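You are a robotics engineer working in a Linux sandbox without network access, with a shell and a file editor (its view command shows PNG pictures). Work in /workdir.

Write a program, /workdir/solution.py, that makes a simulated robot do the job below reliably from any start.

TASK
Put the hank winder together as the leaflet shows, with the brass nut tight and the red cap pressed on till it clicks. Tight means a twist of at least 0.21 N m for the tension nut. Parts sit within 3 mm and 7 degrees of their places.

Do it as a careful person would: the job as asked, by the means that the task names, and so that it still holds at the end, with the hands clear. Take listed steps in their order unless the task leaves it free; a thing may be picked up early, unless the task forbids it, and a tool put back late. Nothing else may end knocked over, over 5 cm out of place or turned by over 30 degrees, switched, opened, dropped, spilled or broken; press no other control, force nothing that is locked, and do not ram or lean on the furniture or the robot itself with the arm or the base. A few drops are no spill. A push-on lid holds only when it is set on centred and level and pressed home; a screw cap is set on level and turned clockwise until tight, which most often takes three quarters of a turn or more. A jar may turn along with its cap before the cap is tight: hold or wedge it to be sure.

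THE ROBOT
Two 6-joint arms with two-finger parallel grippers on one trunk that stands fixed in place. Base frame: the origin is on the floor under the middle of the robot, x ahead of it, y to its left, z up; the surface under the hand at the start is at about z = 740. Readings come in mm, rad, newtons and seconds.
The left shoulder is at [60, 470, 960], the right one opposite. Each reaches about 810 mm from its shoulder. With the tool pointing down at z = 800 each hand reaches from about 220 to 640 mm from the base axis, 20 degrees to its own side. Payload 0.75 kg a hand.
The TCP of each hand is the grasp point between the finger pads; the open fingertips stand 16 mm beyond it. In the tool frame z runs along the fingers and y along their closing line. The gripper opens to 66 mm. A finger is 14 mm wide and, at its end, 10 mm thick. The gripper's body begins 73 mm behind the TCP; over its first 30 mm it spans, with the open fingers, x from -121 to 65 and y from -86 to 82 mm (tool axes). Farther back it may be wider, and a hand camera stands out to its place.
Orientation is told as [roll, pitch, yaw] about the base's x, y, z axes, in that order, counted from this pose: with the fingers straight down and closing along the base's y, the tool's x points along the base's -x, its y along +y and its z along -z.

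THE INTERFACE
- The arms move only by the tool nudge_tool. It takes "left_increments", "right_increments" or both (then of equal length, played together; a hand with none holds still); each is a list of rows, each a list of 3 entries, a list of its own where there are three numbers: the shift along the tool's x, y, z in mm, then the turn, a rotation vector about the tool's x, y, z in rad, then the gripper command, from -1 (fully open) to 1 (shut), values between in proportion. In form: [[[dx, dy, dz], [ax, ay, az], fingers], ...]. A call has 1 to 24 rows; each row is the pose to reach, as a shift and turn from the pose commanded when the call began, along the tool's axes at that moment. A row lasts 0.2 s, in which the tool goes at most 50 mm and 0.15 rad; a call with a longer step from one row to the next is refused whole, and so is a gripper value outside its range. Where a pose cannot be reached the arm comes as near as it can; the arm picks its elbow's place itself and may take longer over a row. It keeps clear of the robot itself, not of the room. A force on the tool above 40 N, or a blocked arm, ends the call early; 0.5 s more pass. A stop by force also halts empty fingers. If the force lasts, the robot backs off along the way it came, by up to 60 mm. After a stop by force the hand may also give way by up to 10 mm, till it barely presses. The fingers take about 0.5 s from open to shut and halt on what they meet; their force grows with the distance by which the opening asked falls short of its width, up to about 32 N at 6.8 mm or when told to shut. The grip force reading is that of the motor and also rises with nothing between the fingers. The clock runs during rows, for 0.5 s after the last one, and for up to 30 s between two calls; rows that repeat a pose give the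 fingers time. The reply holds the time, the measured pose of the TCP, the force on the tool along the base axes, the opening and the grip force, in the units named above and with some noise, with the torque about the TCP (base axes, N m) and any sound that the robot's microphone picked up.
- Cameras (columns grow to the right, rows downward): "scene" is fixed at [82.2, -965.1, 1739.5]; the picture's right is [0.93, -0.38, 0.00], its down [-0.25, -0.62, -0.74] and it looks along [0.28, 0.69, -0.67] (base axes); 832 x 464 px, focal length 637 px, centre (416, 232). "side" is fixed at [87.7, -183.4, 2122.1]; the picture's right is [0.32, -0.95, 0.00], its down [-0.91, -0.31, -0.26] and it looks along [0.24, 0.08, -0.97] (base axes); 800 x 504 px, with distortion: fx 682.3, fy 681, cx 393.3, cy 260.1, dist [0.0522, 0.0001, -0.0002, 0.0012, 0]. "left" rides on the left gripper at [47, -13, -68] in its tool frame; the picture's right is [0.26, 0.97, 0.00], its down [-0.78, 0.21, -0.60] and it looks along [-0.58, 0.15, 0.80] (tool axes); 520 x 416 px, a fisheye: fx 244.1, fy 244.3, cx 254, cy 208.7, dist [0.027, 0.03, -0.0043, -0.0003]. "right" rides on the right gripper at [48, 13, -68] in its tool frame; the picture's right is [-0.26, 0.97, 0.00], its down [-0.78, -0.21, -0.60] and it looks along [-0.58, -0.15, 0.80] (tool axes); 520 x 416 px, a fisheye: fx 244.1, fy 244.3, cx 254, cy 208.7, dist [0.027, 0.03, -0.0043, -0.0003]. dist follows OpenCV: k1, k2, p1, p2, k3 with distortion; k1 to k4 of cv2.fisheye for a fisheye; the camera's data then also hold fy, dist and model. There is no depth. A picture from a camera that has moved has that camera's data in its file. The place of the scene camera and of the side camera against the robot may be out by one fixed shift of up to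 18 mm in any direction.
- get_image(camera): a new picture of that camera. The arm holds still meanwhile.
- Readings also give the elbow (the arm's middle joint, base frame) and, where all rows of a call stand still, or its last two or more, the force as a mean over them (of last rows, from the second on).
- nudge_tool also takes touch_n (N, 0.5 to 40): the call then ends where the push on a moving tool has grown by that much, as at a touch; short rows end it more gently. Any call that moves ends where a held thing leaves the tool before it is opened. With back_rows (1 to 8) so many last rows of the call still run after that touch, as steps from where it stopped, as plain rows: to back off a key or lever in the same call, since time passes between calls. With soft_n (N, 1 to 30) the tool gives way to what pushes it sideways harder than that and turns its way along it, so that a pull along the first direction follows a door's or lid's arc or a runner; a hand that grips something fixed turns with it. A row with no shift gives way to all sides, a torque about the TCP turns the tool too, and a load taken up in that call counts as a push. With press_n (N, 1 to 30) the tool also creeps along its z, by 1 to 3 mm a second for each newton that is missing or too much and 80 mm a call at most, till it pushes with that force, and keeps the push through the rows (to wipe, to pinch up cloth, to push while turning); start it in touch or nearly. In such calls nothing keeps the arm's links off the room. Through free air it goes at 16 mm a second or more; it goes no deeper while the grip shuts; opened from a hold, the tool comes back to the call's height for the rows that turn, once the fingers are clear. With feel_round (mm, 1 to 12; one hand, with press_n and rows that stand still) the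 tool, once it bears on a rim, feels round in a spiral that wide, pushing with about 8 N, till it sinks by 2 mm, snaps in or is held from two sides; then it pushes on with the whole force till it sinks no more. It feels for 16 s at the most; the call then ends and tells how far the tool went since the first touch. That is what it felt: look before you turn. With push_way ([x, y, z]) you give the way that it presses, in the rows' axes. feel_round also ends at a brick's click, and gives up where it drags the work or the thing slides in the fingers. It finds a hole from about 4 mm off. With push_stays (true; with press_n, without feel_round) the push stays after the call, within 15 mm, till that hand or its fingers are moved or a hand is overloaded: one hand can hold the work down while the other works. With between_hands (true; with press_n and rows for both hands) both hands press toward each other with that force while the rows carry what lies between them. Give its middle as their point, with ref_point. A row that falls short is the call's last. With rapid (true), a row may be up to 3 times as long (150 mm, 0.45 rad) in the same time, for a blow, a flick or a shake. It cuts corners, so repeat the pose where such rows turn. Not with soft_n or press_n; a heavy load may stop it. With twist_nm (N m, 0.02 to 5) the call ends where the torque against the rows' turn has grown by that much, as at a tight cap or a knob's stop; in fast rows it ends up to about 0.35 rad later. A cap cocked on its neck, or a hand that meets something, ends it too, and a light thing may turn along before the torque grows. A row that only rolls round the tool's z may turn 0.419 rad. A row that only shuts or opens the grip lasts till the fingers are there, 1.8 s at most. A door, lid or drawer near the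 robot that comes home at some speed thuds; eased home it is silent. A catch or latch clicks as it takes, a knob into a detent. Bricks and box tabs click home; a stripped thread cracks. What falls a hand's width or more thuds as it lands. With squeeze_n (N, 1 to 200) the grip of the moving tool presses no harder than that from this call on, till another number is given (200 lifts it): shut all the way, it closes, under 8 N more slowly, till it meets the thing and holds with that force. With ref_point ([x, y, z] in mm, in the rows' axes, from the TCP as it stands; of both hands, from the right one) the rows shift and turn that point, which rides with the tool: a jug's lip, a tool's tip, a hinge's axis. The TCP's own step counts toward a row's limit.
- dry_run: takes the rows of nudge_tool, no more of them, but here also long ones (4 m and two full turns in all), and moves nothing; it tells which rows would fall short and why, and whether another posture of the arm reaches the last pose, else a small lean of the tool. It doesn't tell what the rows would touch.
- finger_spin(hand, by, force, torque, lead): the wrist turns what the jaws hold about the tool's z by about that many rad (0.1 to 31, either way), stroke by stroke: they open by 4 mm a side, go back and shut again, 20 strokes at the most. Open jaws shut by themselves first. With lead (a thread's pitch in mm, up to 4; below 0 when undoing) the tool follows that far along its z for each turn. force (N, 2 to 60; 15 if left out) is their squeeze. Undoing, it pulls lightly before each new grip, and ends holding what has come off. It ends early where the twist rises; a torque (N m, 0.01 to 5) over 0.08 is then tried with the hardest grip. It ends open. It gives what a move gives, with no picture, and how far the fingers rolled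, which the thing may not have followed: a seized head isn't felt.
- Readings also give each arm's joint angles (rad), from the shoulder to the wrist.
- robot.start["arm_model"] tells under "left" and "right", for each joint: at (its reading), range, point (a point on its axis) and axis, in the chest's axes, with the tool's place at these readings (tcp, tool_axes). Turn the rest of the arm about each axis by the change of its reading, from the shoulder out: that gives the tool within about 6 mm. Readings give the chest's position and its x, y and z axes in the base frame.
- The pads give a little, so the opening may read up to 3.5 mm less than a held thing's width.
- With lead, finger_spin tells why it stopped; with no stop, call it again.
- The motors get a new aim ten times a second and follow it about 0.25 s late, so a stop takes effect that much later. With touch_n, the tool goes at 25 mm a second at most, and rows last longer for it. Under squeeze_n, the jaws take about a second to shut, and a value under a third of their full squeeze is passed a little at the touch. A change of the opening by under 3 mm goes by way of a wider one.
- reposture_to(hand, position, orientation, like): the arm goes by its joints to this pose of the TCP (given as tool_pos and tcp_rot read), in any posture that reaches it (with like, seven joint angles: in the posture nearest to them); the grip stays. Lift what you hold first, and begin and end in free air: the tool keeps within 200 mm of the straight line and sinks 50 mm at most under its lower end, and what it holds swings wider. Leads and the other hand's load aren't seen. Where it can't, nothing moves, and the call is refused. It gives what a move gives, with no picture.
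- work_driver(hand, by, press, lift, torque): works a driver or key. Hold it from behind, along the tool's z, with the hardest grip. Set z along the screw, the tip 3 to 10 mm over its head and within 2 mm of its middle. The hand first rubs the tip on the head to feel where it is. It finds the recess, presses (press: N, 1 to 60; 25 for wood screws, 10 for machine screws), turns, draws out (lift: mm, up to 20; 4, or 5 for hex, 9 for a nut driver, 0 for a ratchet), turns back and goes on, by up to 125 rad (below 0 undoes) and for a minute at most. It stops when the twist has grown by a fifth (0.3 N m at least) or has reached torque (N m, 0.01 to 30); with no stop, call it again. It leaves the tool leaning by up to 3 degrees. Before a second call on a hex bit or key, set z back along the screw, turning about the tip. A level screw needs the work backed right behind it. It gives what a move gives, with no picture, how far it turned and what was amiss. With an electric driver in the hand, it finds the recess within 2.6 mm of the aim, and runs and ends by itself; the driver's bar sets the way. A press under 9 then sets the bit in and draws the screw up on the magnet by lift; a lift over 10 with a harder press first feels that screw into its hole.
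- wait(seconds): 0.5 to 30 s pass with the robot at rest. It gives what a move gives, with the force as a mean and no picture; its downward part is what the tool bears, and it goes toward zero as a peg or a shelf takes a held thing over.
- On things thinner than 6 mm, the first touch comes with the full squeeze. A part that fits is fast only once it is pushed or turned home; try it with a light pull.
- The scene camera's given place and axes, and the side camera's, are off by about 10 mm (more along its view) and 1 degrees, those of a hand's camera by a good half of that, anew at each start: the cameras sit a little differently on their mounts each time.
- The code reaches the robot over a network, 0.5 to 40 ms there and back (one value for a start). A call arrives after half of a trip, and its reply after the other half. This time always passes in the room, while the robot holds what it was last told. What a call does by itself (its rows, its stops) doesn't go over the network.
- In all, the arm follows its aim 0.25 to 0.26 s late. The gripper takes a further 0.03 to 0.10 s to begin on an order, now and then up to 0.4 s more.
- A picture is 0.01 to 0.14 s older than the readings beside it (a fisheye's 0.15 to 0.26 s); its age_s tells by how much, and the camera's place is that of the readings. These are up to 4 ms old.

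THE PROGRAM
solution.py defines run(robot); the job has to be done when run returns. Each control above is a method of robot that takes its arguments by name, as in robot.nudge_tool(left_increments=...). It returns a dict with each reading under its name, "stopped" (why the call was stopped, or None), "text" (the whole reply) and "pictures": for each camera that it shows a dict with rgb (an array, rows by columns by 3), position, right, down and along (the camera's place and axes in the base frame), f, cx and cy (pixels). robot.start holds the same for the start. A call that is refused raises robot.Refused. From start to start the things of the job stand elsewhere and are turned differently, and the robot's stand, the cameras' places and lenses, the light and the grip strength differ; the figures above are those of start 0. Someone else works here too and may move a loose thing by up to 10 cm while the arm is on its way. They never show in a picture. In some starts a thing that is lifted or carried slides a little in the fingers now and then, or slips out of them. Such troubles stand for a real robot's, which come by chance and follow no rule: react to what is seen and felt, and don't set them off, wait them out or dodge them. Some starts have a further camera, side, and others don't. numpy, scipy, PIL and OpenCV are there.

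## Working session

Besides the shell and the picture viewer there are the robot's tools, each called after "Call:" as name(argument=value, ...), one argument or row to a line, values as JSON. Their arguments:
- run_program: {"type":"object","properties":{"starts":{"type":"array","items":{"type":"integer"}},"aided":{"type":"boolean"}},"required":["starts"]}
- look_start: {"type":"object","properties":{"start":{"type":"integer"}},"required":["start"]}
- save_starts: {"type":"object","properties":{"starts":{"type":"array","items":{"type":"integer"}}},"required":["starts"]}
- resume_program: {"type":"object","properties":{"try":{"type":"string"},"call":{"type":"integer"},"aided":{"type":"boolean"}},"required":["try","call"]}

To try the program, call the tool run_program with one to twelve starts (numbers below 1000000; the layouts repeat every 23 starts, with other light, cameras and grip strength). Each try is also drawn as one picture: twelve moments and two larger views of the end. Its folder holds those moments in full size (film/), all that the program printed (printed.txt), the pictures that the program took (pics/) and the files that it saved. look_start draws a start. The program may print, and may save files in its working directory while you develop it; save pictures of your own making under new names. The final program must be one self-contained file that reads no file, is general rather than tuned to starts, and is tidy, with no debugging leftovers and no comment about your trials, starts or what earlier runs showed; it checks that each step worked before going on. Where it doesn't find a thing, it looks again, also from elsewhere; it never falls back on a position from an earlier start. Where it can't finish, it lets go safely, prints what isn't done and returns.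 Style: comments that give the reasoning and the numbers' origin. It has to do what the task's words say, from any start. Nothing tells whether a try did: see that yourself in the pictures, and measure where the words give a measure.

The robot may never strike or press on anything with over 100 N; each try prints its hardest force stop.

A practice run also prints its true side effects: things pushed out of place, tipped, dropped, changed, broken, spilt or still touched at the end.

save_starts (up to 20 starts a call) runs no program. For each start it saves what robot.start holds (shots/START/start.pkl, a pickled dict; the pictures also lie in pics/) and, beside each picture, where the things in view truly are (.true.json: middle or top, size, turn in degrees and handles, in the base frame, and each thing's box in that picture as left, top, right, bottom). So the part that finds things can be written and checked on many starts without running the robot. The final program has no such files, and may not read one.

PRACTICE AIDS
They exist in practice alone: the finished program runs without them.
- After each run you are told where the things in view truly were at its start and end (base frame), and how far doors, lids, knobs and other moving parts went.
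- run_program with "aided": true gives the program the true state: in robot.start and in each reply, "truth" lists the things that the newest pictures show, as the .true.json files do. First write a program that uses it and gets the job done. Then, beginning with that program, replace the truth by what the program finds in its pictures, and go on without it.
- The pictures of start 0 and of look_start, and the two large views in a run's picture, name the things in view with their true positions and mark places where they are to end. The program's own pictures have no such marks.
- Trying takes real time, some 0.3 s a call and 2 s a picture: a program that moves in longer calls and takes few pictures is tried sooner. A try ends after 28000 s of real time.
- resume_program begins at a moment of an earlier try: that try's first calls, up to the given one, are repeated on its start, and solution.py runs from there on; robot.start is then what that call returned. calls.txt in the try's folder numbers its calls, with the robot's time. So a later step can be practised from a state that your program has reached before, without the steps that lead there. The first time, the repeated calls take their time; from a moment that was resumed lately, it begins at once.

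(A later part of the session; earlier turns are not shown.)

```bash
cd /workdir && cat src/c_parts.py src/d_hand.py | cut -c1-200 | head -330
```

```text
# ------------------------------------------------------------------------------------------------ the parts
# A part's own frame has its origin under its middle and z upward, as it stands in the finished winder.

SMOOTH, CREASE, HOLE, SEAM = range(4)
BORE = 4.3  # radius of the holes
SHADE = np.float32(0.85)  # how much a colour counts that has the right hue but is too dark, between the fingers


class Paint:
    """Ranges of ln R/G, ln G/B and ln brightness, as measured on the parts."""

    def __init__(self, *ranges):
        self.low, self.high = np.array(ranges, np.float32).T
        self.vivid = np.any(self.low[:2] * self.high[:2] > 0)  # not a grey, as most of the background is

    def __call__(self, colours, shaded=False):
        """1 within the ranges, fading to 0 outside them. In the shade, the right hue alone counts for most of that."""
        beyond = (colours - np.clip(colours, self.low, self.high)) / np.float32([0.05, 0.07, 0.15])
        hue, brightness = np.exp(-0.5 * dot(beyond[..., :2], beyond[..., :2])), np.exp(-0.5 * beyond[..., 2] ** 2)
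        return hue * np.maximum(brightness, SHADE * (shaded & (beyond[..., 2] < 0)))


CORK = Paint((0.31, 0.55), (0.30, 0.60), (-0.9, 0.3))
YARN = Paint((-1.6, -0.45), (-0.05, 0.35), (-1.8, 0.3))
BLACK = Paint((-0.1, 0.2), (-0.2, 0.1), (-2.0, -0.5))
PALE = Paint((0.0, 0.14), (-0.07, 0.08), (-0.15, 1.2))
BRASS = Paint((0.12, 0.55), (0.65, 2.0), (-1.2, 0.7))
BLUE = Paint((-1.4, -0.06), (-1.5, -0.22), (-1.2, 0.8))
BROWN = Paint((0.36, 0.75), (0.12, 0.50), (-1.3, 0.1))
RED = Paint((0.7, 2.0), (-0.15, 0.3), (-1.3, 0.4))


def paleness(colours):
    """Steel and white plastic are brighter than the table, or at least a little warmer."""
    return PALE(colours) * np.clip(2 * colours[..., 2] + 9 * colours[..., 0] - 0.25, 0, 1)


class Shape:
    """What a part looks like: points along its edges, points on its faces, and its paint."""

    def __init__(self, name, height, paints, reversible, mirror=False):
        self.name, self.height, self.paints, self.reversible, self.mirror = name, height, paints, reversible, mirror
        self.middle = Z * height / 2
        self.edges = np.zeros((0, 17))  # point, tangent, the normals of the two faces that meet, way out, kind, paint
        self.faces = np.zeros((0, 7))  # point, normal, paint
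        self.solid = None  # points all over it, closely set
        self.discs = []  # (z, radius) of cross sections that can hide the part's own edges
        self.ring = np.zeros((0, 3))  # the line guide's white ring; it tells which end is up
        self.round = False

    def add_edge(self, points, tangents, first, second, kind, out=None, paint=0):
        columns = np.broadcast_arrays(points, tangents, first, second, first + second if out is None else out)
        self.edges = np.vstack([self.edges, np.hstack([*columns, np.tile((kind, paint), (len(points), 1))])])

    def add_face(self, points, normals, paint=0):
        self.faces = np.vstack([self.faces, np.c_[np.hstack(np.broadcast_arrays(points, normals)), [paint] * len(points)]])

    def add_hole(self, centre, normal):
        radial = spokes(14)
        self.add_edge(centre + BORE * radial, np.cross(Z, radial), normal, normal, HOLE, -radial, len(self.paints) - 1)
        return self

    def turned(self, *profile, band=None):
        """A solid of revolution, from (radius, z) corners that run from the bottom's middle to the top's.

        band: the one stretch of the profile that has the first paint, if the rest has the second.
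        """
        self.round, self.profile = True, np.array(profile, float)
        self.radius = self.profile[:, 0].max()
        steps = np.diff(self.profile, axis=0)
        normals = unit(steps[:, ::-1] * (1, -1))
        for i, (start, step, (outward, upward)) in enumerate(zip(self.profile, steps, normals)):
            paint, radial = int(band not in (None, i)), spokes(int(1.6 * start[0]) + 10)
            circle, tangents = start[0] * radial + start[1] * Z, np.cross(Z, radial)
            if i and np.linalg.det(steps[i - 1:i + 1]) > 0:
                self.add_edge(circle, tangents, normals[i - 1, 0] * radial + normals[i - 1, 1] * Z,
                              outward * radial + upward * Z, CREASE, paint=paint)
                self.discs.append(start[::-1])
            if i == band:
                self.add_edge(circle, tangents, radial, radial, SEAM, -Z)
                self.add_edge(circle + step[1] * Z, tangents, radial, radial, SEAM, Z)
            if step[1] > 5:
                self.discs += [(z, r - 0.3) for r, z in start + np.outer((0.2, 0.5, 0.8), step)]
            for r, z in start + np.outer(spaced(norm(step)), step):
                radial = spokes(int(r) + 3)
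                self.add_face(r * radial + z * Z, outward * radial + upward * Z, paint)
                if abs(step[1]) > 3:  # as on a prism of 32 faces, whose edges show only in its outline
                    radial, before, after = (spokes(32, phase) for phase in (0, -0.5, 0.5))
                    self.add_edge(r * radial + z * Z, unit(step[0] * radial + step[1] * Z),
                                  outward * before + upward * Z, outward * after + upward * Z, SMOOTH, paint=paint)
        self.solid = np.vstack([r * spokes(int(4 * r) + 4) + z * Z for start, step in zip(self.profile, steps)
                                for r, z in start + np.outer(np.linspace(0, 1, int(norm(step) / 1.5) + 2), step)])
        for (r, z), normal in ((profile[0], -Z), (profile[-1], Z)):
            if r > 0:
                self.add_hole(z * Z, normal)
        return self

    def boxed(self, *size):
        self.half = np.array(size) / 2
        self.radius = norm(self.half[:2])
        centre, axes = Z * self.half[2], np.eye(3)
        self.solid = block(-self.half, self.half, 1.5) + centre
        for k in range(3):
            along, u, v = np.roll(axes, -k, 0)
            spread = [(2 * spaced(2 * dot(self.half, axis), gap) - 1) for axis, gap in ((along, 4.5), (u, 5), (v, 5))]
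            for a, b in grid((1, -1), (1, -1)):
                self.add_edge(centre + self.half * (np.outer(spread[0], along) + a * u + b * v), along, a * u, b * v, CREASE)
            for a in (1, -1):
                self.add_face(centre + self.half * (grid(*spread[1:]) @ [u, v] + a * along), a * along)
        return self

    def ringed(self, z, radius):
        self.ring = spokes(12)[:, (0, 2, 1)] * radius + z * Z
        self.solid = np.vstack([self.solid, spokes(32)[:, (0, 2, 1)] * (radius + 1) + z * Z])
        return self

    def likeness(self, colours, which, shaded):
        """How well each colour matches the paint that is given for it."""
        return np.choose(which.astype(int), [paint(colours, shaded) for paint in self.paints])

    def shows_paint(self, sight, normals):
        """Seen at a flat angle, any face mirrors the room. Polished steel is pale only where it mirrors the ceiling."""
        facing = dot(sight, normals)
        return 2 * facing * normals[..., 2] - sight[..., 2] > 0.2 if self.mirror else facing > 0.3

    def unhidden(self, points, eyes):
        """Which of the part's points no cross section of its own hides from the eyes; all in its frame."""
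        shown = np.ones(points.shape[:-1], bool)
        sight = eyes - points
        for z, radius in self.discs:
            share = (z - points[..., 2]) / (sight[..., 2] + 1e-9)
            shown &= (share < 1e-3) | (norm((points + share[..., None] * sight)[..., :2]) > radius)
        return shown


def spokes(count, phase=0.0):
    return about(Z, (np.arange(count) + phase) * 2 * np.pi / count)[:, :3, 0]


def spaced(length, gap=4.0):
    count = max(1, round(length / gap))
    return (np.arange(count) + 0.5) / count


WASHER = Shape("cork washer", 12, [CORK], True).turned((BORE, 0), (21, 0), (21, 12), (BORE, 12))
SPOOL = Shape("spool", 40, [YARN, BLACK], True).turned((BORE, 0), (27.8, 0), (27.8, 3), (27.2, 3), (27.2, 37), (27.8, 37),
                                                       (27.8, 40), (BORE, 40), band=3)
CONE = Shape("cone", 16, [PALE], False).turned((BORE, 0), (18, 0), (18, 9), (10, 16), (BORE, 16))
NUT = Shape("nut", 19, [BRASS], False).turned((BORE, 0), (7.6, 0), (7.6, 6), (15.8, 6), (15.8, 18.7), (BORE, 18.7))
GUIDE = Shape("line guide", 52, [BRASS], False).boxed(18, 12, 52).ringed(59, 6)
BUSH = Shape("bush", 28, [PALE], True, mirror=True).turned((BORE, 0), (13, 0), (13, 28), (BORE, 28))
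# The winding arm shows its three holes only until the cap and the pegs are on; then it is a plain bar.
ARM, BAR = (Shape("winding arm", 16, [BLUE], True).boxed(160, 28, 16) for _ in range(2))
CAP = Shape("red cap", 19, [RED], False).turned((BORE, 0), (10.8, 0), (10.8, 15.3), (7.7, 18.8), (0, 18.8))
PEG = Shape("peg", 67, [BROWN], False).turned((0, 0), (4.6, 0), (4.6, 14.3), (7.8, 14.3), (7.8, 55), (10.3, 57.6),
                                              (10.3, 63.5), (6, 67), (0, 67))
PIN_LENGTH = 14.0
PEG_HOLE = 65.0  # from the arm's middle hole
for hole_x in (-PEG_HOLE, 0, PEG_HOLE):
    ARM.add_hole(hole_x * X, -Z).add_hole(hole_x * X + ARM.height * Z, Z)


def spins(shape):
    """The turns about its axis that leave a part as it was."""
    return about(Z, np.arange(0, 360, 10 if shape.round else 180) * DEG)


def slid(shape, T):
    """The pose T and, for the winding arm, others along its length: with its three holes, a stretch of it fits anywhere."""
    return T @ at(np.outer(np.arange(-6, 7) * PEG_HOLE / 5 if shape is ARM else [0], X))


def flipped(shape, T):
    return T @ at(shape.height * Z) @ about(Y, np.pi)


def aligned(shape, T, like):
    """The pose T, turned as the part's symmetry allows to be nearest to another."""
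    if shape.reversible and dot(axis_of(T), axis_of(like)) < 0:
        T = flipped(shape, T)
    if shape.round:
        return frame(like[:3, 0], axis_of(T), place_of(T))
    return T if dot(T[:3, 0], like[:3, 0]) > 0 else T @ about(Z, np.pi)


# ------------------------------------------------------------------------------------------------ fitting a part

class Trace:
    """The edges that a shape would show in one picture, for each of many poses, and what the picture has there."""

    STEP = 0.75  # px between the samples across an edge

    def __init__(self, shape, poses, view, reach):
        """reach: how far to search to either side of an edge, in mm."""
        edges = shape.edges
        eyes = apply(inv(poses), view.eye[None])[:, 0]
        # A face seen within 3 degrees of edge-on is one line, not two.
        least = 0.05 * norm(eyes - shape.middle)[:, None] * (edges[:, 15] != SMOOTH)
        first, second = (eyes @ edges[:, k:k + 3].T - dot(edges[:, :3], edges[:, k:k + 3]) > least for k in (6, 9))
        outline = (first != second) | first & (edges[:, 15] == SEAM)
        owner, index = np.nonzero(outline | first & (edges[:, 15] != SMOOTH))
        shown = shape.unhidden(edges[index, :3], eyes[owner])
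        owner, index = owner[shown], index[shown]
        point, tangent, face_a, face_b, out = np.moveaxis(rotate(poses[owner], edges[index, :15].reshape(-1, 5, 3)), 1, 0)
        point = point + place_of(poses)[owner]
        sight = unit(view.eye - point)
        normal = np.cross(sight, tangent)
        length = norm(normal)  # an edge seen end-on counts for little
        normal = unit(normal) * np.sign(dot(normal, out))[:, None]
        uv = view.project(point)
        across = view.project(point + normal) - uv
        scale = norm(across) + 1e-6
        count = int(np.clip(reach * np.median(scale) / self.STEP, 1, 16)) + 4 if len(uv) else 5
        step = self.STEP * max(1.0, reach * np.median(scale) / self.STEP / 16) if len(uv) else 1
        across *= (step / scale)[:, None]
        rgb = view.rgb(uv[:, None] + across[:, None] * np.arange(-count, count + 1)[:, None])
        colours = colour_of(rgb)

        # An edge is a step in colour with the part's paint behind it; a hole's rim is a step into the dark.
        change = (colours[:, 2:] - colours[:, :-2])[:, 2:-2] * np.float32([1.5, 1.2, 1])
        strength = norm(change)
        hole, outline = (edges[index, 15] == HOLE)[:, None], outline[owner, index][:, None]
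        strength = np.where(hole, strength * (change[..., 2] < 0), strength)
        which = edges[index, 16:].astype(int)
        paint = shape.likeness(colours, which, view.shaded)
        painted = (first[owner, index] & shape.shows_paint(sight, face_a) | second[owner, index] & shape.shows_paint(sight, face_b)
                   | (edges[index, 15] == SMOOTH) & (not shape.mirror))[:, None]
        behind = np.where(outline | hole, paint[:, :-6], np.maximum(paint[:, :-6], paint[:, 6:]))
        support = strength / (strength + 0.08) * np.where(painted, behind, 0.7)
        # Where the paint goes on outside, it is no outline; but a grey may well lie in front of another grey.
        vivid = np.array([paint.vivid for paint in shape.paints])[which]
        spill = paint * np.where(vivid, 0.8, 0.4 * (paint > SHADE))
        support *= np.where(outline & (painted | vivid), 1 - spill[:, 6:], 1)
        offsets = np.arange(3 - count, count - 2)
        best = (support * np.exp(-0.5 * (offsets / (count - 3.0)) ** 2)).argmax(1)
        rows = np.arange(len(uv))
        self.support = support[rows, best]
        # Its place is taken from the plain values: in logarithms a blurred edge seems to lie toward its dark side.
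        best, fraction = peak(norm(rgb[:, 2:] - rgb[:, :-2]), best + 2)
        self.miss = (best - 2 + fraction + offsets[0]) * step / scale  # mm along the normal
        self.owner, self.scale, self.weight = owner, scale, length * view.shows(point)
        self.firm = (outline | hole)[:, 0] & (painted[:, 0] | view.shaded)  # edges that are sure to show; a crease may not
        middles = apply(poses, shape.middle[None])[:, 0]
        self.slopes = np.hstack([normal, np.cross(point - middles[owner], normal)])


def paint_score(shape, poses, view):
    """For each pose, how many of the visible face points have the part's colour, less those that do not."""
    faces = shape.faces[::max(1, len(shape.faces) // 150)]
    points, normals = apply(poses, faces[:, :3]), rotate(poses, faces[:, 3:6])
    sight = unit(view.eye - points)
    weight = np.maximum(dot(sight, normals), 0) * view.shows(points) * shape.shows_paint(sight, normals)
    weight *= shape.unhidden(np.broadcast_to(faces[:, :3], points.shape), apply(inv(poses), view.eye[None]))
    paint = shape.likeness(view.colour(view.project(points)), faces[:, 6], view.shaded)
    score = (weight * (paint - 0.7)).sum(1) * len(shape.faces) / len(faces)
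    if len(shape.ring):
        uv = view.project(apply(poses, shape.ring))
        score += 2 * (view.clear(uv) * paleness(view.colour(uv))).sum(1)
    return score


class Fit:
    """The best of many guessed poses, each moved until the shape's edges lie on those in the pictures.

    give: how far the guesses may be off, as (shift along x, y, z, turn about x, y, z) in the given axes.
    """

    def __init__(self, shape, views, guesses, reaches=(7, 5, 3, 2, 1.2), give=(20, 20, 20, 0.6, 0.6, 0.6), axes=np.eye(4)):
        axes = np.kron(np.eye(2), axes[:3, :3])
        stiffness = axes @ np.diag(np.array(give) ** -2.0) @ axes.T
        poses, moved = guesses, np.zeros((len(guesses), 6))
        for reach in (*reaches, None):
            traces = [Trace(shape, poses, view, reach or 1.0) for view in views]
            owner, miss, support, weight, firm, slopes, scale = (
                np.concatenate([getattr(trace, name) for trace in traces])
                for name in ("owner", "miss", "support", "weight", "firm", "slopes", "scale"))
            belongs = (owner == np.arange(len(poses))[:, None]).astype(np.float32)
            tolerance = np.hypot(0.3 * (reach or 1.0), 0.6 / scale)
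            step, left = np.zeros((len(poses), 6)), miss
            for _ in range(3 if reach else 0):
                weighted = slopes * (weight * support ** 2 * np.where(firm, 1, 0.4) / (tolerance ** 2 + left ** 2))[:, None]
                normal = (belongs @ (weighted[:, :, None] * slopes[:, None]).reshape(-1, 36)).reshape(-1, 6, 6)
                pull = belongs @ (weighted * miss[:, None]) - moved @ stiffness
                step = np.linalg.solve(normal + stiffness + np.diag([0.01] * 3 + [10] * 3), pull[..., None])[..., 0]
                left = miss - dot(slopes, step[owner])
            middles = apply(poses, shape.middle[None])[:, 0]
            poses, moved = at(middles + step[:, :3]) @ pose(step[:, 3:]) @ at(-middles) @ poses, moved + step
            hit = support * np.exp(-0.25 * (left / tolerance) ** 2)
            scores = belongs @ (weight * np.where(firm, hit - 0.25, 0.6 * (hit - 0.15)))
            scores += 0.4 * sum(paint_score(shape, poses, view) for view in views)
            if reach:
                keep = np.argsort(-scores)[:max(3, len(poses) // 2)]
                poses, moved = poses[keep], moved[keep]
        best = scores.argmax()
        self.pose, self.score = poses[best], scores[best]
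        mine = weight * firm * (owner == best)
        self.edges = mine.sum()  # how much of it was in view
        self.quality = (mine * hit).sum() / (self.edges + 1)  # about 0.6 for a true fit, under 0.25 for a false one
        self.good = self.quality > 0.28 and self.score > 0


def directions(count):
    """Unit vectors spread evenly over the sphere, from straight up to straight down."""
    z = np.linspace(1, -1, count)
    return about(Z, 2.4 * np.arange(count))[:, :3, 0] * np.sqrt(1 - z ** 2)[:, None] + np.outer(z, Z)


def resting_poses(shape, spot):
    """Guesses at how a part may lie with its middle over spot, which is on the surface under it."""
    if shape.round:
        axes = directions(70)[:40 if shape.reversible else None]
        poses = frame(np.array([0.6, 0.8, 0.01]), axes, 0 * Z)
    else:
        sides = [about(X, 0), about(X, 90 * DEG)]
        sides += [about(Y, 15 * DEG), about(Y, -15 * DEG)] if shape is ARM else [about(Y, 90 * DEG)]
        poses = np.concatenate([about(Z, np.arange(0, 180 if shape is ARM else 360, 12) * DEG) @ side for side in sides])
    poses = poses @ at(-shape.middle)
    return at(spot - np.outer(apply(poses, shape.edges[:, :3])[..., 2].min(1), Z)) @ poses
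# ------------------------------------------------------------------------------------------------ the hands

def friction_band(q):
    """Middle and half width of the range of (command - angle) in which each joint sticks.

    Measured by driving the joints to and fro. The shoulder's grows with the arm's weight, so with its reach.
    """
    lever = 306 * np.sin(q[1] + 0.196) + FOREARM * np.sin(q[1] + q[2])
    middle = np.array([0, 0.5 - 0.0022 * lever, -0.35, 0, -0.15, 0])
    half = np.array([0.14, 0.62 + 0.001 * lever, 0.45, 0.05, 0.18, 0.13])
    return middle * DEG, half * DEG
```

```bash
cd /workdir && cat src/d_hand.py; cat src/e_room.py | head -150
```

```text
# ------------------------------------------------------------------------------------------------ the hands

def friction_band(q):
    """Middle and half width of the range of (command - angle) in which each joint sticks.

    Measured by driving the joints to and fro. The shoulder's grows with the arm's weight, so with its reach.
    """
    lever = 306 * np.sin(q[1] + 0.196) + FOREARM * np.sin(q[1] + q[2])
    middle = np.array([0, 0.5 - 0.0022 * lever, -0.35, 0, -0.15, 0])
    half = np.array([0.14, 0.62 + 0.001 * lever, 0.45, 0.05, 0.18, 0.13])
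    return middle * DEG, half * DEG


class Load:
    """A part in the fingers, and its pose in tool axes. It stands in for the grasp as that has turned out."""

    def __init__(self, part, grasp, tool):
        self.part, self.opening, self.width = part, grasp.opening, grasp.width
        self.origin, self.pose = tool @ inv(grasp.tool), inv(grasp.tool)

    @property
    def tool(self):
        return inv(self.pose)


class Hand:
    """One arm. Its joints are springs with dry friction; the readings tell exactly where they have got to."""

    def __init__(self, robot, side, calibration, sounds):
        self.robot, self.side, self.calibration, self.sounds = robot, side, calibration, sounds
        self.slots = slice(0, 15) if side == "left" else slice(15, 30)
        self.casts = []
        self.note(robot.start)
        self.lead = friction_band(self.q)[0]  # how far each joint's command is believed to be ahead of its angle
        self.ways = np.zeros(6)  # which way each joint went when that was last known
        self.friction = np.ones(6)  # this arm's bands against the usual ones; learnt as it goes
        self.opening = OPEN
        self.load = None

    def note(self, reading):
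        self.reading = reading
        self.q = inverse(self.side, read_pose(reading, self.side))
        self.width = reading[self.side + "_width"]
        self.listen(reading)

    def listen(self, reply):
        self.sounds += " ".join(re.findall(r"heard:(.*)", reply.get("text", ""))).replace(",", " ").split()

    def tool_at(self, q):
        error = self.calibration.state[self.slots]
        return at(error[6:9]) @ forward(self.side, q + error[:6])

    def joints_for(self, T, least_elbow=STRAIGHTEST):
        error = self.calibration.state[self.slots]
        return inverse(self.side, at(-error[6:9]) @ T, least_elbow + error[2]) - error[:6]

    @property
    def tool(self):
        return self.tool_at(self.q)

    @property
    def holding(self):
        return self.load is not None and self.width > self.load.width - 6

    @property
    def slack(self):
        """A resting shoulder sticks till its command has gone on by up to 0.45 degrees: so many mm at the tool."""
        return 0.45 * DEG * max(norm((place_of(self.tool) - SHOULDER[self.side])[:2]), 400)

    @property
    def bearing(self):
        """Whether something pushes the tool up; on a free way down, the joints' friction reads as about 5 N."""
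        return self.reading[self.side + "_ft_force"][2] > 5.5

    def band(self, q):
        middle, half = friction_band(q)
        return middle, half * self.friction

    def send(self, steps, **options):
        """One call, from poses relative to the last command. False if it was stopped."""
        rows = [[place_of(step).tolist(), turn_of(step).tolist(), 1 - 2 * self.opening / OPEN] for step in steps]
        try:
            self.note(self.robot.nudge_tool(**{self.side + "_increments": rows}, **options))
        except self.robot.Refused as refusal:
            raise Trouble(f"a move was refused ({refusal})") from None
        if self.reading["stopped"]:  # the command is then the measured pose
            self.lead, self.ways = np.zeros((2, 6))
        return not self.reading["stopped"]

    def commands(self, path):
        """Commands for the rows of path, and the way that each joint goes last. Each leads by its friction."""
        middle, half = self.band(self.q)
        angles, ways, commands = self.q, 0, [self.q + self.lead]
        wanted = self.q + np.clip(self.lead, middle - half, middle + half)
        for q in path:
            middle, half = self.band(q)
            moves = abs(q - angles) > 0.025 * DEG
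            ways = np.where(moves, np.sign(q - angles), ways)
            wanted = np.where(moves, q + middle + ways * half, wanted)
            angles = np.where(moves, q, angles)
            # Where a joint turns back its command leaps, and a row may take only 50 mm and 0.15 rad.
            step = inv(forward(self.side, commands[-1])) @ forward(self.side, wanted)
            excess = max(1, norm(place_of(step)) / 45, norm(turn_of(step)) / 0.135)
            commands.append(commands[-1] + (wanted - commands[-1]) / excess)
        return np.array(commands), ways

    def learn(self, before, ways):
        """After a move through free air: a joint that has turned back shows how wide its band is."""
        middle, half = self.band(self.q)
        if norm(self.q - before) < 0.15:
            excess = ways * (self.lead - middle) / half - 1
            learnt = self.friction * (1 + (ways * self.ways < 0) * np.clip(0.25 * excess, -0.15, 0.15))
            self.friction = np.clip(learnt, 0.5, 1.8)
            middle, half = self.band(self.q)
        # A joint that has moved trails at the band's edge; one that has not is somewhere within the band.
        moved = (ways != 0) & (abs(self.q - before) > 0.06 * DEG)
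        self.lead = np.where(moved, middle + ways * half, np.clip(self.lead, middle - half, middle + half))
        self.ways = np.where(moved, ways, self.ways)

    def play(self, path, pressing=False, **options):
        """Take the joints through the rows of path. False if something has stopped them.

        pressing: the tool may be held up. It then pushes with 1 to 2 N for each mm that it falls short, and the
        next call takes that push off again.
        """
        path, stops = list(path), 0
        while path:
            before, rows, path = self.q, path[:24], path[24:]
            commands, ways = self.commands(rows)
            poses = forward(self.side, commands)
            arrived = self.send(inv(poses[0]) @ poses[1:], **options)
            if arrived:
                self.lead = commands[-1] - self.q
                if not pressing:
                    self.learn(before, ways)
            if self.load and not self.holding:
                raise Trouble("it is not between the fingers")
            if not arrived:
                stops += 1
                if self.q[2] > STRETCHED or stops > 2:
                    return False
                path = rows[norm(np.array(rows) - self.q).argmin():] + rows[-1:] + path
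        return True

    def line(self, goal, pace, start=None, least_elbow=STRAIGHTEST):
        """Joint rows that take the wrist straight to a tool pose, gently at both ends; pace is in mm a row."""
        q = np.array([self.q if start is None else self.joints_for(start), self.joints_for(goal)])
        ends = self.tool_at(q)
        wrists = place_of(ends) - WRIST_TO_TCP * axis_of(ends)
        length = max(norm(wrists[1] - wrists[0]) + WRIST_TO_TCP * angle(*axis_of(ends)), 280 * abs(q[1] - q[0])[3:].sum())
        count = int(length / pace) + 3
        speeds = np.minimum(np.minimum(np.arange(count) + 1, count - np.arange(count)), 3)
        shares = (np.cumsum(speeds) / speeds.sum())[:, None]
        poses = self.tool_at(q[0] + shares * (q[1] - q[0]))
        poses[:, :3, 3] = wrists[0] + shares * (wrists[1] - wrists[0]) + WRIST_TO_TCP * axis_of(poses)
        return self.joints_for(poses, least_elbow)

    def go(self, goal, pace=8.0, **options):
        path = self.line(goal, pace)
        return self.play([*path, path[-1]], **options)

    def miss(self, goal, point):
        """How far a point that rides with the tool is from where it would be with the tool at goal."""
        return apply(self.tool, point) - apply(goal, point)

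    def steer(self, goal, point, sink, **options):
        """A small move that puts point where goal has it; sideways only, unless it is to sink.

        Turning back, the shoulder and the elbow miss by some mm. So the elbow rests and the shoulder only ever sinks,
        while the waist and the wrist, which have little friction, make up the rest with a lean of under a degree.
        """
        def error(q):
            T = self.tool_at(q)
            return np.r_[(apply(goal, point) - apply(T, point)) * (1, 1, sink), 25 * turn_of(goal @ inv(T))]

        q, joints = self.q, np.eye(6)[[0, 1, 3, 4, 5] if sink else [0, 3, 4, 5]]
        for _ in range(2):
            slopes = np.array([error(q) - error(q + 1e-3 * joint) for joint in joints]) / 1e-3
            q = q + np.linalg.solve(slopes @ slopes.T + 50 * np.eye(len(joints)), slopes @ error(q)) @ joints
        return self.play([q] * 2, **options)

    def settle(self, goal, point, tolerance):
        """In free air, from above: correct until point is within tolerance of its goal sideways, and not above it."""
        for _ in range(6):
            miss = self.miss(goal, point)
            if norm(miss[:2]) > 4 or miss[2] > 12:
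                self.go(at(max(miss[2] - 12, min(miss[2], 4)) * Z) @ goal)
            elif miss[2] > 1.2 or norm(miss[:2]) > tolerance:
                self.steer(goal, point, miss[2] > 1.2)
            else:
                break

    def lower(self, goal, point, step, way=Z):
        """Go down to goal step by step, or until the tool is held up. Gives the height that is left.

        In long steps the elbow joins in, which makes them less exact.
        """
        left, long = self.miss(goal, point)[2], step > 5
        for height in [*np.linspace(left, 0, max(int(np.ceil(left / step)), 0) + 1)[1:], -2]:
            if height < 0 and (long or left < 1.8 or self.bearing):
                break  # the step beyond the goal is only for a shoulder that still sticks
            aim = at(height / way[2] * way) @ goal
            arrived = self.go(aim, 5, pressing=True) if long else self.steer(aim, point, True, pressing=True)
            left = self.miss(goal, point)[2]
            if left > height + self.slack * (1 if self.bearing else 2) + 4 * long or not arrived:
                break
        return left

    def roll(self, turn, step, **options):
        """Turn the last joint alone, by step a row; all else keeps its command."""
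        command = self.q + self.lead + turn * np.eye(6)[5]
        arrived = self.send(about(Z, np.linspace(0, turn, int(abs(turn) / step) + 2)[1:]), **options)
        if arrived:
            self.lead = command - self.q
        return arrived

    def grip(self, opening, **options):
        self.opening = opening
        self.play([self.q] * 3, **options)

    def look(self):
        self.note(self.robot.wait(seconds=0.5))  # a picture is up to 0.26 s old, and the arm may still have been settling
        reply = self.robot.get_image(camera=self.side)
        self.listen(reply)
        view = View(self, reply["pictures"][self.side])
        view.balance()
        return view
# ------------------------------------------------------------------------------------------------ the room

BOARD_TOP, BASE_TOP, TALLEST = 749.0, 754.0, 816.0
# On the base, in its frame: place and height of the tip.
FEED_SPINDLE, ARM_SPINDLE, SOCKET = np.array([[0, 115, 834.6], [0, -65, 810.6], [0, 52, 774.0]])
STACKS = (FEED_SPINDLE, (WASHER, SPOOL, CONE, NUT)), (SOCKET, (GUIDE,)), (ARM_SPINDLE, (BUSH, ARM, CAP))
NUT_THREAD = 7.2  # how far above its seat the nut rests on the thread before it is turned
SURE = 17  # over three pictures, the fit of a part that is there scores 20 or more, that of a shadow or a fitting under 15
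PAPER = Paint((-0.05, 0.2), (-0.15, 0.1), (0.35, 2.0))


def groundness(colours):
    table = np.exp(-0.5 * (norm(colours[..., :2]) / 0.03) ** 2) * (abs(colours[..., 2]) < 0.35)
    return np.maximum(table, np.maximum(*(norm(colours[..., :2] - c[:2]) < 0.1 for c in (WOOD, GREEN))))


def disc(size):
    return cv2.getStructuringElement(cv2.MORPH_ELLIPSE if size > 3 else cv2.MORPH_RECT, (size, size))


def post(x, y, top, radius):
    points = block((-radius, -radius, top), (radius, radius, top), 1)
    return points[norm(points[:, :2]) <= radius] + (x, y, 0)


def slab(x, y, top, half_x, half_y):
    return block((x - half_x, y - half_y, top), (x + half_x, y + half_y, top), 1.3)


def board_fittings():
    """The board's locating pins, rails, peg cups and the line guide's holder, in its frame."""
    pins = (-95, -120), (-95, -45), (-95, 30), (-95, 115), (-10, -125), (85, 115)
    return np.vstack([post(x, y, 755, 3) for x, y in pins] + [slab(-10, y, 757, 20, 4) for y in (-5, 85)]
                     + [post(90, y, 764, 11) for y in (-50, 20)] + [slab(90, -125, 765, 16, 13)])


def gripper_body():
    """Points on the rail, the cameras and the wrist, in tool axes, some 4 mm larger than measured."""
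    return np.vstack([block((-37, -82, -102), (37, 82, -72), 9), block((35, -32, -100), (72, 32, -60), 9),
                      block((-124, -32, -142), (-60, 32, -92), 12), block((-45, -45, -240), (50, 45, -110), 25)])


@lru_cache(maxsize=32)
def gripper_fingers(width):
    """Points on both fingers, close enough together to notice a spindle."""
    rings = np.concatenate([finger(FINGER_BULK, side, width, 5) for side in (1, -1)])
    between = (rings + np.roll(rings, 1, 1)) / 2
    return np.concatenate([rings, between[:, (1, 2, 5, 6)]], 1).reshape(-1, 3)


BODY = gripper_body()
DECK = slab(130, 0, 838, 34, 650)  # the robot's own, which carries both arms: up to x = 160 and z = 833, and a margin


class Heights:
    """The height of whatever stands on the table, on a 2 mm grid."""

    CORNER, STEP, SIZE = np.array([100.0, -900.0]), 2.0, (450, 800)

    def __init__(self, z=None):
        self.z = np.full(self.SIZE, TABLE, np.float32) if z is None else z

    def cells(self, points):
        index = ((points[..., :2] - self.CORNER) / self.STEP + 0.5).astype(int)
        return np.clip(index[..., 0], 0, self.SIZE[0] - 1), np.clip(index[..., 1], 0, self.SIZE[1] - 1)

    def plus(self, *clouds):
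        z = self.z.copy()
        for points in clouds:
            np.maximum.at(z, self.cells(points), points[:, 2])
        return Heights(z)

    def widened(self, margin, operation=cv2.dilate):
        return Heights(operation(self.z, disc(2 * round(margin / self.STEP) + 1)))

    def under(self, points):
        return self.z[self.cells(points)]

    def gap(self, poses, points):
        """For each pose, how far the lowest of the points is above what is under it."""
        gaps = [np.zeros(0)]
        for first in range(0, len(poses), 100):
            moved = apply(poses[first:first + 100], points)
            gaps.append((moved[..., 2] - self.under(moved)).min(1))
        return np.concatenate(gaps)


def votes(views, points, tests, on_table=None):
    """For each colour test, the share of the pictures in which each point looks that colour; near ones count more.

    Floor and leaflet are pale as well, so a picture has a say on paleness only if its line of sight ends on_table.
    """
    totals, weights = np.zeros((len(tests), len(points))), np.full((len(tests), len(points)), 0.15)
    for view in views:
        uv = view.project(points)
        weight = view.clear(uv) * np.minimum(250 / norm(points - view.eye), 1) ** 3
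        seen = np.nonzero(weight > 0.08)[0]
        colours = view.colour(uv[seen])
        behind = view.eye + (points[seen] - view.eye) * ((TABLE - view.eye[2]) / (points[seen, 2:] - view.eye[2]))
        for k, test in enumerate(tests):
            say = weight[seen] * (on_table(behind) if test is paleness else 1)
            totals[k, seen] += say * test(colours)
            weights[k, seen] += say
    return totals / weights


def find_leaflet(views):
    """Pose of the middle of the leaflet's foot, 420 mm wide: paper behind that line and none in front of it."""
    xs, ys, best = np.arange(450, 900, 4), np.arange(-700, 500, 4), (0.3, None)
    paper = votes(views, grid(xs, ys, [TABLE]), [PAPER]).reshape(len(xs), len(ys))
    for yaw in np.arange(-18, 19, 1.5) * DEG:
        spots = apply(about(Z, yaw), grid(xs, ys, [TABLE]))
        turned = sample(paper, (spots[:, 1::-1] - (ys[0], xs[0])) / 4).reshape(paper.shape)
        strip = cv2.blur(turned, (420 // 4, 3))
        score = (strip[4:] - strip[:-4]).ravel()
        if score.max() > best[0]:
            best = score.max(), pose(yaw * Z, spots[score.argmax() + 2 * len(ys)])
    return best[1]


def find_table(views, board):
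    """The table's near edge (x) and left edge (y), going outward across the board, whose middle is given.

    In some lights the floor to the left looks half like the table. In doubt the table is taken to go on there, so
    that no part is left out of the search.
    """
    xs, ys = board[0] + np.arange(120, -400, -4), board[1] + np.arange(-120, 400, 4)
    ground = votes(views, grid(xs, ys, [TABLE]), [groundness]).reshape(len(xs), len(ys))
    rows, columns = (np.percentile(ground, 88, axis) for axis in (1, 0))
    return xs[np.cumsum(rows - 0.5).argmax()], ys[np.cumsum(columns - 0.4).argmax()]


def leaflet_points(foot):
    """The sheet leans back 134 mm on its way up to 265 mm; it is taken 8 mm nearer and 25 mm wider on either side."""
    points = block((-8, -235, 0), (200, 235, 0), 1.3)
    points[:, 2] = np.minimum((points[:, 0] + 10) * 265 / 134, 275)
    return apply(foot, points)


class Part:
    def __init__(self, shape):
        self.shape = shape
        self.pose = None  # unknown until it is found
        self.last_seen = None
        self.views = []  # the pictures that show it where it lies now
        self.fitted = False  # in its place on the winder
        self.failed = []  # the tool poses at which taking it has not worked

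    @property
    def middle(self):
```

```bash
cd /workdir && tail -n +150 src/e_room.py; cat src/g_worker.py
```

```text
    def middle(self):
        return apply(self.pose, self.shape.middle)

    def lose(self, spot):
        """It has to be found anew, first round spot."""
        self.pose, self.fitted, self.last_seen = None, False, spot


def telling_views(views, spot, count=3):
    """The nearest pictures that show spot well and from clearly different directions."""
    around = spot + 12 * np.vstack([np.eye(3), -np.eye(3)])
    shown = {view: view.clear(view.project(around)).mean() for view in views}
    chosen = []
    for view in sorted(views, key=lambda view: norm(view.eye - spot) / (shown[view] + 0.01) ** 2):
        if shown[view] > 0.6 and all(angle(view.eye - spot, other.eye - spot) > 15 * DEG for other in chosen):
            chosen.append(view)
    return chosen[:count]


class Room:
    def __init__(self, calibration):
        self.calibration = calibration
        self.parts = [Part(shape) for shape in (WASHER, SPOOL, CONE, NUT, GUIDE, BUSH, ARM, CAP, PEG, PEG)]
        self.leaflet = self.near_edge = self.left_edge = None
        self.fixtures, self.mapped_base = Heights(), np.eye(4)

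    @property
    def board(self):
        return BOARD.pose(self.calibration.state)

    @property
    def base(self):
        return BASE.pose(self.calibration.state)

    def map_fixtures(self):
        """Everything but the parts. Until the leaflet is found, a long one is assumed close behind the board."""
        for part in self.parts:
            if part.fitted:  # it has gone along with the base
                part.pose = self.base @ inv(self.mapped_base) @ part.pose
        self.mapped_base = self.base
        on_board = np.vstack([slab(0, 0, BOARD_TOP, *BOARD.half), board_fittings()])
        on_base = np.vstack([slab(0, 0, BASE_TOP, *BASE.half), post(*FEED_SPINDLE, 4), post(*ARM_SPINDLE, 4),
                             slab(*SOCKET, 16, 13), slab(0, -400, 800, 250, 170)])  # the last is the other kit
        feet = [self.leaflet] if self.leaflet is not None else [
            at((self.board[0, 3] + 170, y, TABLE)) for y in (-400, 0, 400)]
        self.fixtures = Heights().plus(apply(self.board, on_board), apply(self.base, on_base), DECK,
                                       *map(leaflet_points, feet))

    def heights(self, without=None):
        return self.fixtures.plus(*(apply(part.pose, part.shape.solid) for part in self.parts
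                                    if part.pose is not None and part is not without))

    def loose(self, besides=None):
        return [part for part in self.parts if part.pose is not None and not part.fitted and part is not besides]

    def gone(self, part, view):
        """Whether a picture has a clear line of sight to where the part was, and does not show it there."""
        shape = part.shape
        points, normals = apply(part.pose, shape.faces[:, :3]), rotate(part.pose, shape.faces[:, 3:6])
        sight = unit(view.eye - points)
        steps = points + sight * np.arange(12, 130, 4)[:, None, None]
        open_view = (self.heights(without=part).widened(4).under(steps) < steps[..., 2]).all(0)
        facing = np.maximum(dot(sight, normals), 0) * shape.shows_paint(sight, normals)
        weight = facing * open_view * view.shows(points) * (norm(view.eye - points) < 260)
        paint = shape.likeness(view.colour(view.project(points)), shape.faces[:, 6], view.shaded)
        return weight.sum() > 0.5 * facing.sum() and weight @ paint < 0.15 * weight.sum()

    def on_table(self, points):
        """Which points lie over the open table, at least 6 mm inside its edges and in front of the leaflet."""
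        inside = (points[:, 0] > self.near_edge + 6) & (points[:, 1] < self.left_edge - 6)
        if self.leaflet is None:
            return inside
        behind, beside, _ = apply(inv(self.leaflet), points).T
        return inside & ((behind < -6) | (abs(beside) > 225 + np.maximum(behind, 0)))

    def fit(self, shape, views, guesses):
        """Fit a loose part. If it seems to stand flat on table, board or base, it is tried exactly so as well:
        pictures from above tell its height and tilt less well than that does."""
        fit = Fit(shape, views, guesses)
        if shape is ARM:
            fit = Fit(shape, views, slid(shape, fit.pose))
        T = fit.pose if axis_of(fit.pose)[2] > 0 else flipped(shape, fit.pose)
        x, y, bottom = place_of(T)
        level = max([TABLE] + [top for plate, top in ((BOARD, BOARD_TOP), (BASE, BASE_TOP)) if np.all(
            abs(apply(inv(plate.pose(self.calibration.state)), place_of(T))[:2]) < plate.half)])
        if angle(axis_of(T), Z) < 25 * DEG and abs(bottom - level) < 14:
            T = frame(T[:3, 0], Z, (x, y, level))
            T = T if axis_of(fit.pose)[2] > 0 else flipped(shape, T)
            flat = Fit(shape, views, T[None], (5, 3, 2, 1.2), (20, 20, 0.2, 0.003, 0.003, 0.6))
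            if flat.score > 0.85 * fit.score:
                return flat
        return fit

    def candidates(self, parts, views):
        """Fits of these parts' shapes at the spots where their colours show from all sides, each with its pictures."""
        xs, ys = np.arange(self.near_edge - 40, 780, 3), np.arange(self.base[1, 3] - 230, self.left_edge + 60, 3)
        spots = grid(xs, ys, [TABLE])
        spots[:, 2] = self.fixtures.widened(6, cv2.erode).under(spots)
        free = (spots[:, 2] < 760) & (self.heights().under(spots) <= self.fixtures.under(spots))
        shapes, heights = list(dict.fromkeys(part.shape for part in parts)), np.array([9, 18, 28, 42])
        tests = [paleness if shape.paints[0] is PALE else shape.paints[0] for shape in shapes]
        levels = np.array([votes(views, spots + height * Z, tests, self.on_table) for height in heights])
        # When only a few parts are left to find, fainter spots are tried as well.
        spare, faint = (2, 0.3) if len(parts) > 3 else (5, 0.08)
        for k, shape in enumerate(shapes):
            maps = levels[heights < shape.height + 8, k].reshape(-1, len(xs), len(ys))
            if tests[k] is paleness:  # what is pale over more than 40 mm is no part
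                maps = [cv2.morphologyEx(level, cv2.MORPH_TOPHAT, disc(15)) for level in maps]
            blurred = [cv2.GaussianBlur(level * free.reshape(level.shape), (0, 0), min(shape.radius, 16) / 6)
                       for level in maps]
            strength, extent = np.max(blurred, 0).ravel(), max(shape.radius, shape.height / 2)
            lookalikes = sum(part.shape.paints[0] is shape.paints[0] for part in parts)
            for tried in range(lookalikes + spare):
                if strength.max() < (0.08 if tried < lookalikes else faint):
                    break
                spot = spots[strength.argmax()].copy()
                core = (norm(spots - spot) < 1.7 * extent) & (strength > 0.7 * strength.max())
                spot[:2] = spots[core, :2].mean(0)
                strength[norm(spots[:, :2] - spot[:2]) < 1.1 * extent + 8] = 0
                chosen = telling_views(views, spot + 12 * Z)
                if len(chosen) > 1:
                    yield self.fit(shape, chosen, resting_poses(shape, spot)), shape, chosen

    def find(self, parts, views, least=SURE):
        """Find those of the parts that are missing. Gives the spots that look only a little like one, best first.

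        The best fits choose first, and no two parts share a spot.
        """
        parts, hints = [part for part in parts if part.pose is None], []
        for fit, shape, chosen in sorted(self.candidates(parts, views) if parts else [], key=lambda one: -one[0].score):
            middle = apply(fit.pose, shape.middle)
            wanted = [part for part in parts if part.shape is shape and part.pose is None]
            if wanted and all(norm(part.middle - middle) > 16 for part in self.parts if part.pose is not None):
                if fit.good and fit.score > least:
                    wanted[0].pose, wanted[0].views = fit.pose, chosen
                else:
                    hints.append(middle)
        # The parts that are found no longer draw the search away from their neighbours.
        return hints if all(part.pose is None for part in parts) else self.find(parts, views, least)
# ------------------------------------------------------------------------------------------------ moving and looking

class Worker:
    """Moves the hands about the room without touching anything, and looks at things."""

    def __init__(self, robot):
        self.calibration, self.sounds = Calibration(), []
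        self.hands = [Hand(robot, side, self.calibration, self.sounds) for side in ("right", "left")]
        self.right, self.left = self.hands
        self.room = Room(self.calibration)
        self.swept = []  # the pictures of the last sweep

    def rest_pose(self, hand):
        """Above the arm's own foot, clear of the table and of the other arm."""
        return at(SHOULDER[hand.side] + (220, 0, 70)) @ POINTING_DOWN

    def rest(self, hand):
        if norm(place_of(hand.tool) - place_of(self.rest_pose(hand))) > 60:
            self.cross(hand, self.rest_pose(hand))

    def travel(self, hand, goal):
        self.rest(self.left if hand is self.right else self.right)
        self.cross(hand, goal)

    def cross(self, hand, goal):
        """Go up as far as needed, across and down to goal."""
        heights = self.room.heights().widened(10)
        points = np.vstack([BODY, gripper_fingers(round(max(hand.opening, hand.width)))])
        if hand.load:
            points = np.vstack([points, apply(hand.load.pose, hand.load.part.shape.solid[::9])])
        pace = 22 if hand.load else 26
        for _ in range(3):
            # Rising at the rim of its reach, the arm draws in rather than stretch any more.
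            start, elbow = hand.tool, min(STRETCHED, hand.q[2], hand.joints_for(goal)[2])
            if norm(place_of(goal - start)[:2]) > 80:  # a tall part may have been moved into the way
                heights = Heights(np.maximum(heights.z, TALLEST))
            for rise, drop in sorted(grid(*[(0, 15, 30, 50, 75, 100, 140, 200)] * 2), key=sum):
                over, above = at(rise * Z) @ start, at(drop * Z) @ goal
                if heights.gap(np.array([over, above]), points).min() > 10:
                    path = hand.line(above, pace, over, elbow)
                    if heights.gap(hand.tool_at(path), points).min() > 10:
                        break
            else:
                raise Trouble("no free way")
            path = [*(hand.line(over, pace, None, elbow) if rise else []), *path,
                    *(hand.line(goal, pace, above, elbow) if drop else [])]
            if hand.play(path + path[-1:]):
                return
            hand.go(at(25 * Z) @ hand.tool, 10)
            pace = 14
        raise Trouble("the way is blocked")

    def look(self, hand, calibrating=False):
        view = hand.look()
        self.calibration.add(view, 45 if calibrating else 16)
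        if calibrating:
            self.calibration.refine(view)
        return view

    def find_plates(self):
        """Find the base and the board from high up: once they are known, first near where they were."""
        calibration, known = self.calibration, bool(self.calibration.views)
        for attempt, (x, y) in enumerate(((400, -120), (400, -250), (340, -30), (480, -200), (420, -400), (400, -120))):
            self.travel(self.right, at((x, y, 1050)) @ POINTING_DOWN)
            view, before = self.right.look(), (calibration.state.copy(), calibration.information)
            if known and attempt < 2:
                calibration.loosen(BASE, 15)
                calibration.loosen(BOARD, 3)
            else:
                calibration.find_plates(view)
            calibration.add(view, 45)
            if view.fixes(BASE) and (known or view.fixes(BOARD)):
                self.room.map_fixtures()
                return view
            calibration.state, calibration.information = before
        raise Trouble("the base and the parts board are not to be seen")

    def look_at_base(self, hand, slid):
        """A picture from just over the base, which may have slid by about so much since the last one."""
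        self.calibration.loosen(BASE, slid)
        view = self.look(hand)
        if BASE not in view.edges:
            self.calibration.loosen(BASE, 8)
            self.calibration.add(view, 45)
        self.room.map_fixtures()
        return view

    def check_base(self, hand):
        """A picture after the hand has worked on the base. If that leaves the base's place open, it is found anew."""
        view = self.look_at_base(hand, 2.5)
        if not view.fixes(BASE):
            self.find_plates()
            view.locate()
        return view

    def look_at(self, spot, distance, earlier=(), hands=None, varied=False):
        """Take a picture of spot with the tool distance from it, from another direction than the earlier ones.

        varied: from wrist angles unlike those of the pictures so far, which is what calibration needs.
        """
        azimuth, lean, roll = grid(np.arange(0, 360, 30), (0, 15, 30, 45), np.arange(0, 360, 30)).T * DEG
        heights = self.room.heights().widened(14)
        for back in (distance, distance + 50, distance + 100):
            poses = at(spot) @ about(Z, azimuth) @ about(Y, -lean) @ about(Z, roll) @ POINTING_DOWN @ at(-back * Z)
            options = []
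            for hand in hands or self.hands:
                q = hand.joints_for(poses)
                eyes = apply(poses, np.array([[48.0, 0, -68]]))[:, 0]
                cost = (0.2 * norm(q - hand.q) + 0.5 * lean + 0.5 * np.maximum(abs(q[:, 3]) - 0.9, 0)
                        + 7 * np.maximum(STRETCHED - q[:, 2], 0))
                for view in earlier:
                    cost += 4 * np.maximum(35 * DEG - angle(eyes - spot, view.eye - spot), 0)
                if varied:
                    used = [view.q for view in self.calibration.views if view.hand is hand] + [hand.q]
                    cost -= np.min([norm((q - other) * (1, 1, 1, 1.5, 1.5, 0.6)) for other in used], 0)
                # Until an arm is calibrated, and the parts are found, the hand keeps well above the tallest part.
                usable = (room_to_limits(q) > 0.05) & (place_of(poses)[:, 2] > (870 if varied else 0))
                options += [(cost[k], hand, poses[k]) for k in np.nonzero(usable)[0]]
            for _, hand, goal in sorted(options, key=lambda option: option[0]):
                if heights.gap(goal[None], np.vstack([BODY, gripper_fingers(OPEN)]))[0] > 18:
                    if hand.opening < OPEN:
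                        hand.grip(OPEN)
                    self.travel(hand, goal)
                    return self.look(hand, varied)
        return None

    def sweep(self, varied=False):
        """Pictures of the whole work area, each hand taking the spots on its side."""
        board, base = self.room.board, self.room.base
        plan = [(self.right, base, ((0, -80), (-60, 60), (70, 100))),
                (self.right, board, ((130, -160), (130, -60), (20, -90), (-130, -140), (-110, -30), (0, 0))),
                (self.left, board, ((-130, 150), (0, 160), (130, 160), (140, 50), (110, -60), (0, -40), (-90, -110),
                                    (-120, 40)))]
        views = [self.look_at(apply(plate, np.array([x, y, BOARD_TOP])), 150, self.swept, [hand], varied)
                 for hand, plate, spots in plan for x, y in spots]
        self.swept = [view for view in views if view]
        return self.swept

    def survey(self):
        """Find the plates from high up, calibrate both arms on them, then find the leaflet and the parts."""
        view = self.find_plates()
        self.calibration.refine(view)
        self.travel(self.left, at((380, self.room.board[1, 3] + 80, 1040)) @ POINTING_DOWN)
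        views = [view, self.look(self.left, True)] + self.sweep(True)
        for view in views:
            view.locate()
        self.room.leaflet = find_leaflet(views)
        self.room.near_edge, self.room.left_edge = find_table(views, place_of(self.room.board))
        self.room.map_fixtures()
        self.search(self.room.parts, None, views)

    def confirm(self, part, view):
        """Sharpen a part's pose with a new picture. False if that picture does not show it there."""
        shape = part.shape
        for old in part.views:
            old.locate()
        views = [view] + [old for old in part.views if angle(old.eye - part.middle, view.eye - part.middle) > 15 * DEG][:3]
        spot = np.r_[part.middle[:2], apply(part.pose, shape.solid)[:, 2].min()]
        fit = self.room.fit(shape, views, np.concatenate([[part.pose], resting_poses(shape, spot)]))
        if not Fit(shape, [view], fit.pose[None], (1.5, 1.2), (0.3, 0.3, 0.3, 0.01, 0.01, 0.01)).good:
            return False
        part.pose, part.views = fit.pose, views
        return True

    def look_round(self, spot, distance, count=2, earlier=()):
        """Pictures of spot from several sides."""
        views = []
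        for _ in range(count):
            views += filter(None, [self.look_at(spot, distance, [*earlier, *views])])
        return views

    def search(self, parts, spot, views=()):
        """Look for parts in the given pictures or round spot, then everywhere, then closely at whatever is like them.

        Gives all the pictures.
        """
        views, visited = list(views), []
        hints = self.room.find(parts, views) if views else []
        for stage in range(2 if spot is None else 0, 7):
            hints = [hint for hint in hints if all(norm(hint - other) > 40 for other in visited)]
            if all(part.pose is not None for part in parts) or stage > 2 and not hints:
                break
            if stage < 2:
                views += self.look_round(spot, (130, 190)[stage], 2, views)
            elif stage == 2:
                views += self.sweep()
            else:
                visited.append(hints[0])
                views += self.look_round(hints[0], 110, 3)
            hints = self.room.find(parts, views)
        return views
```

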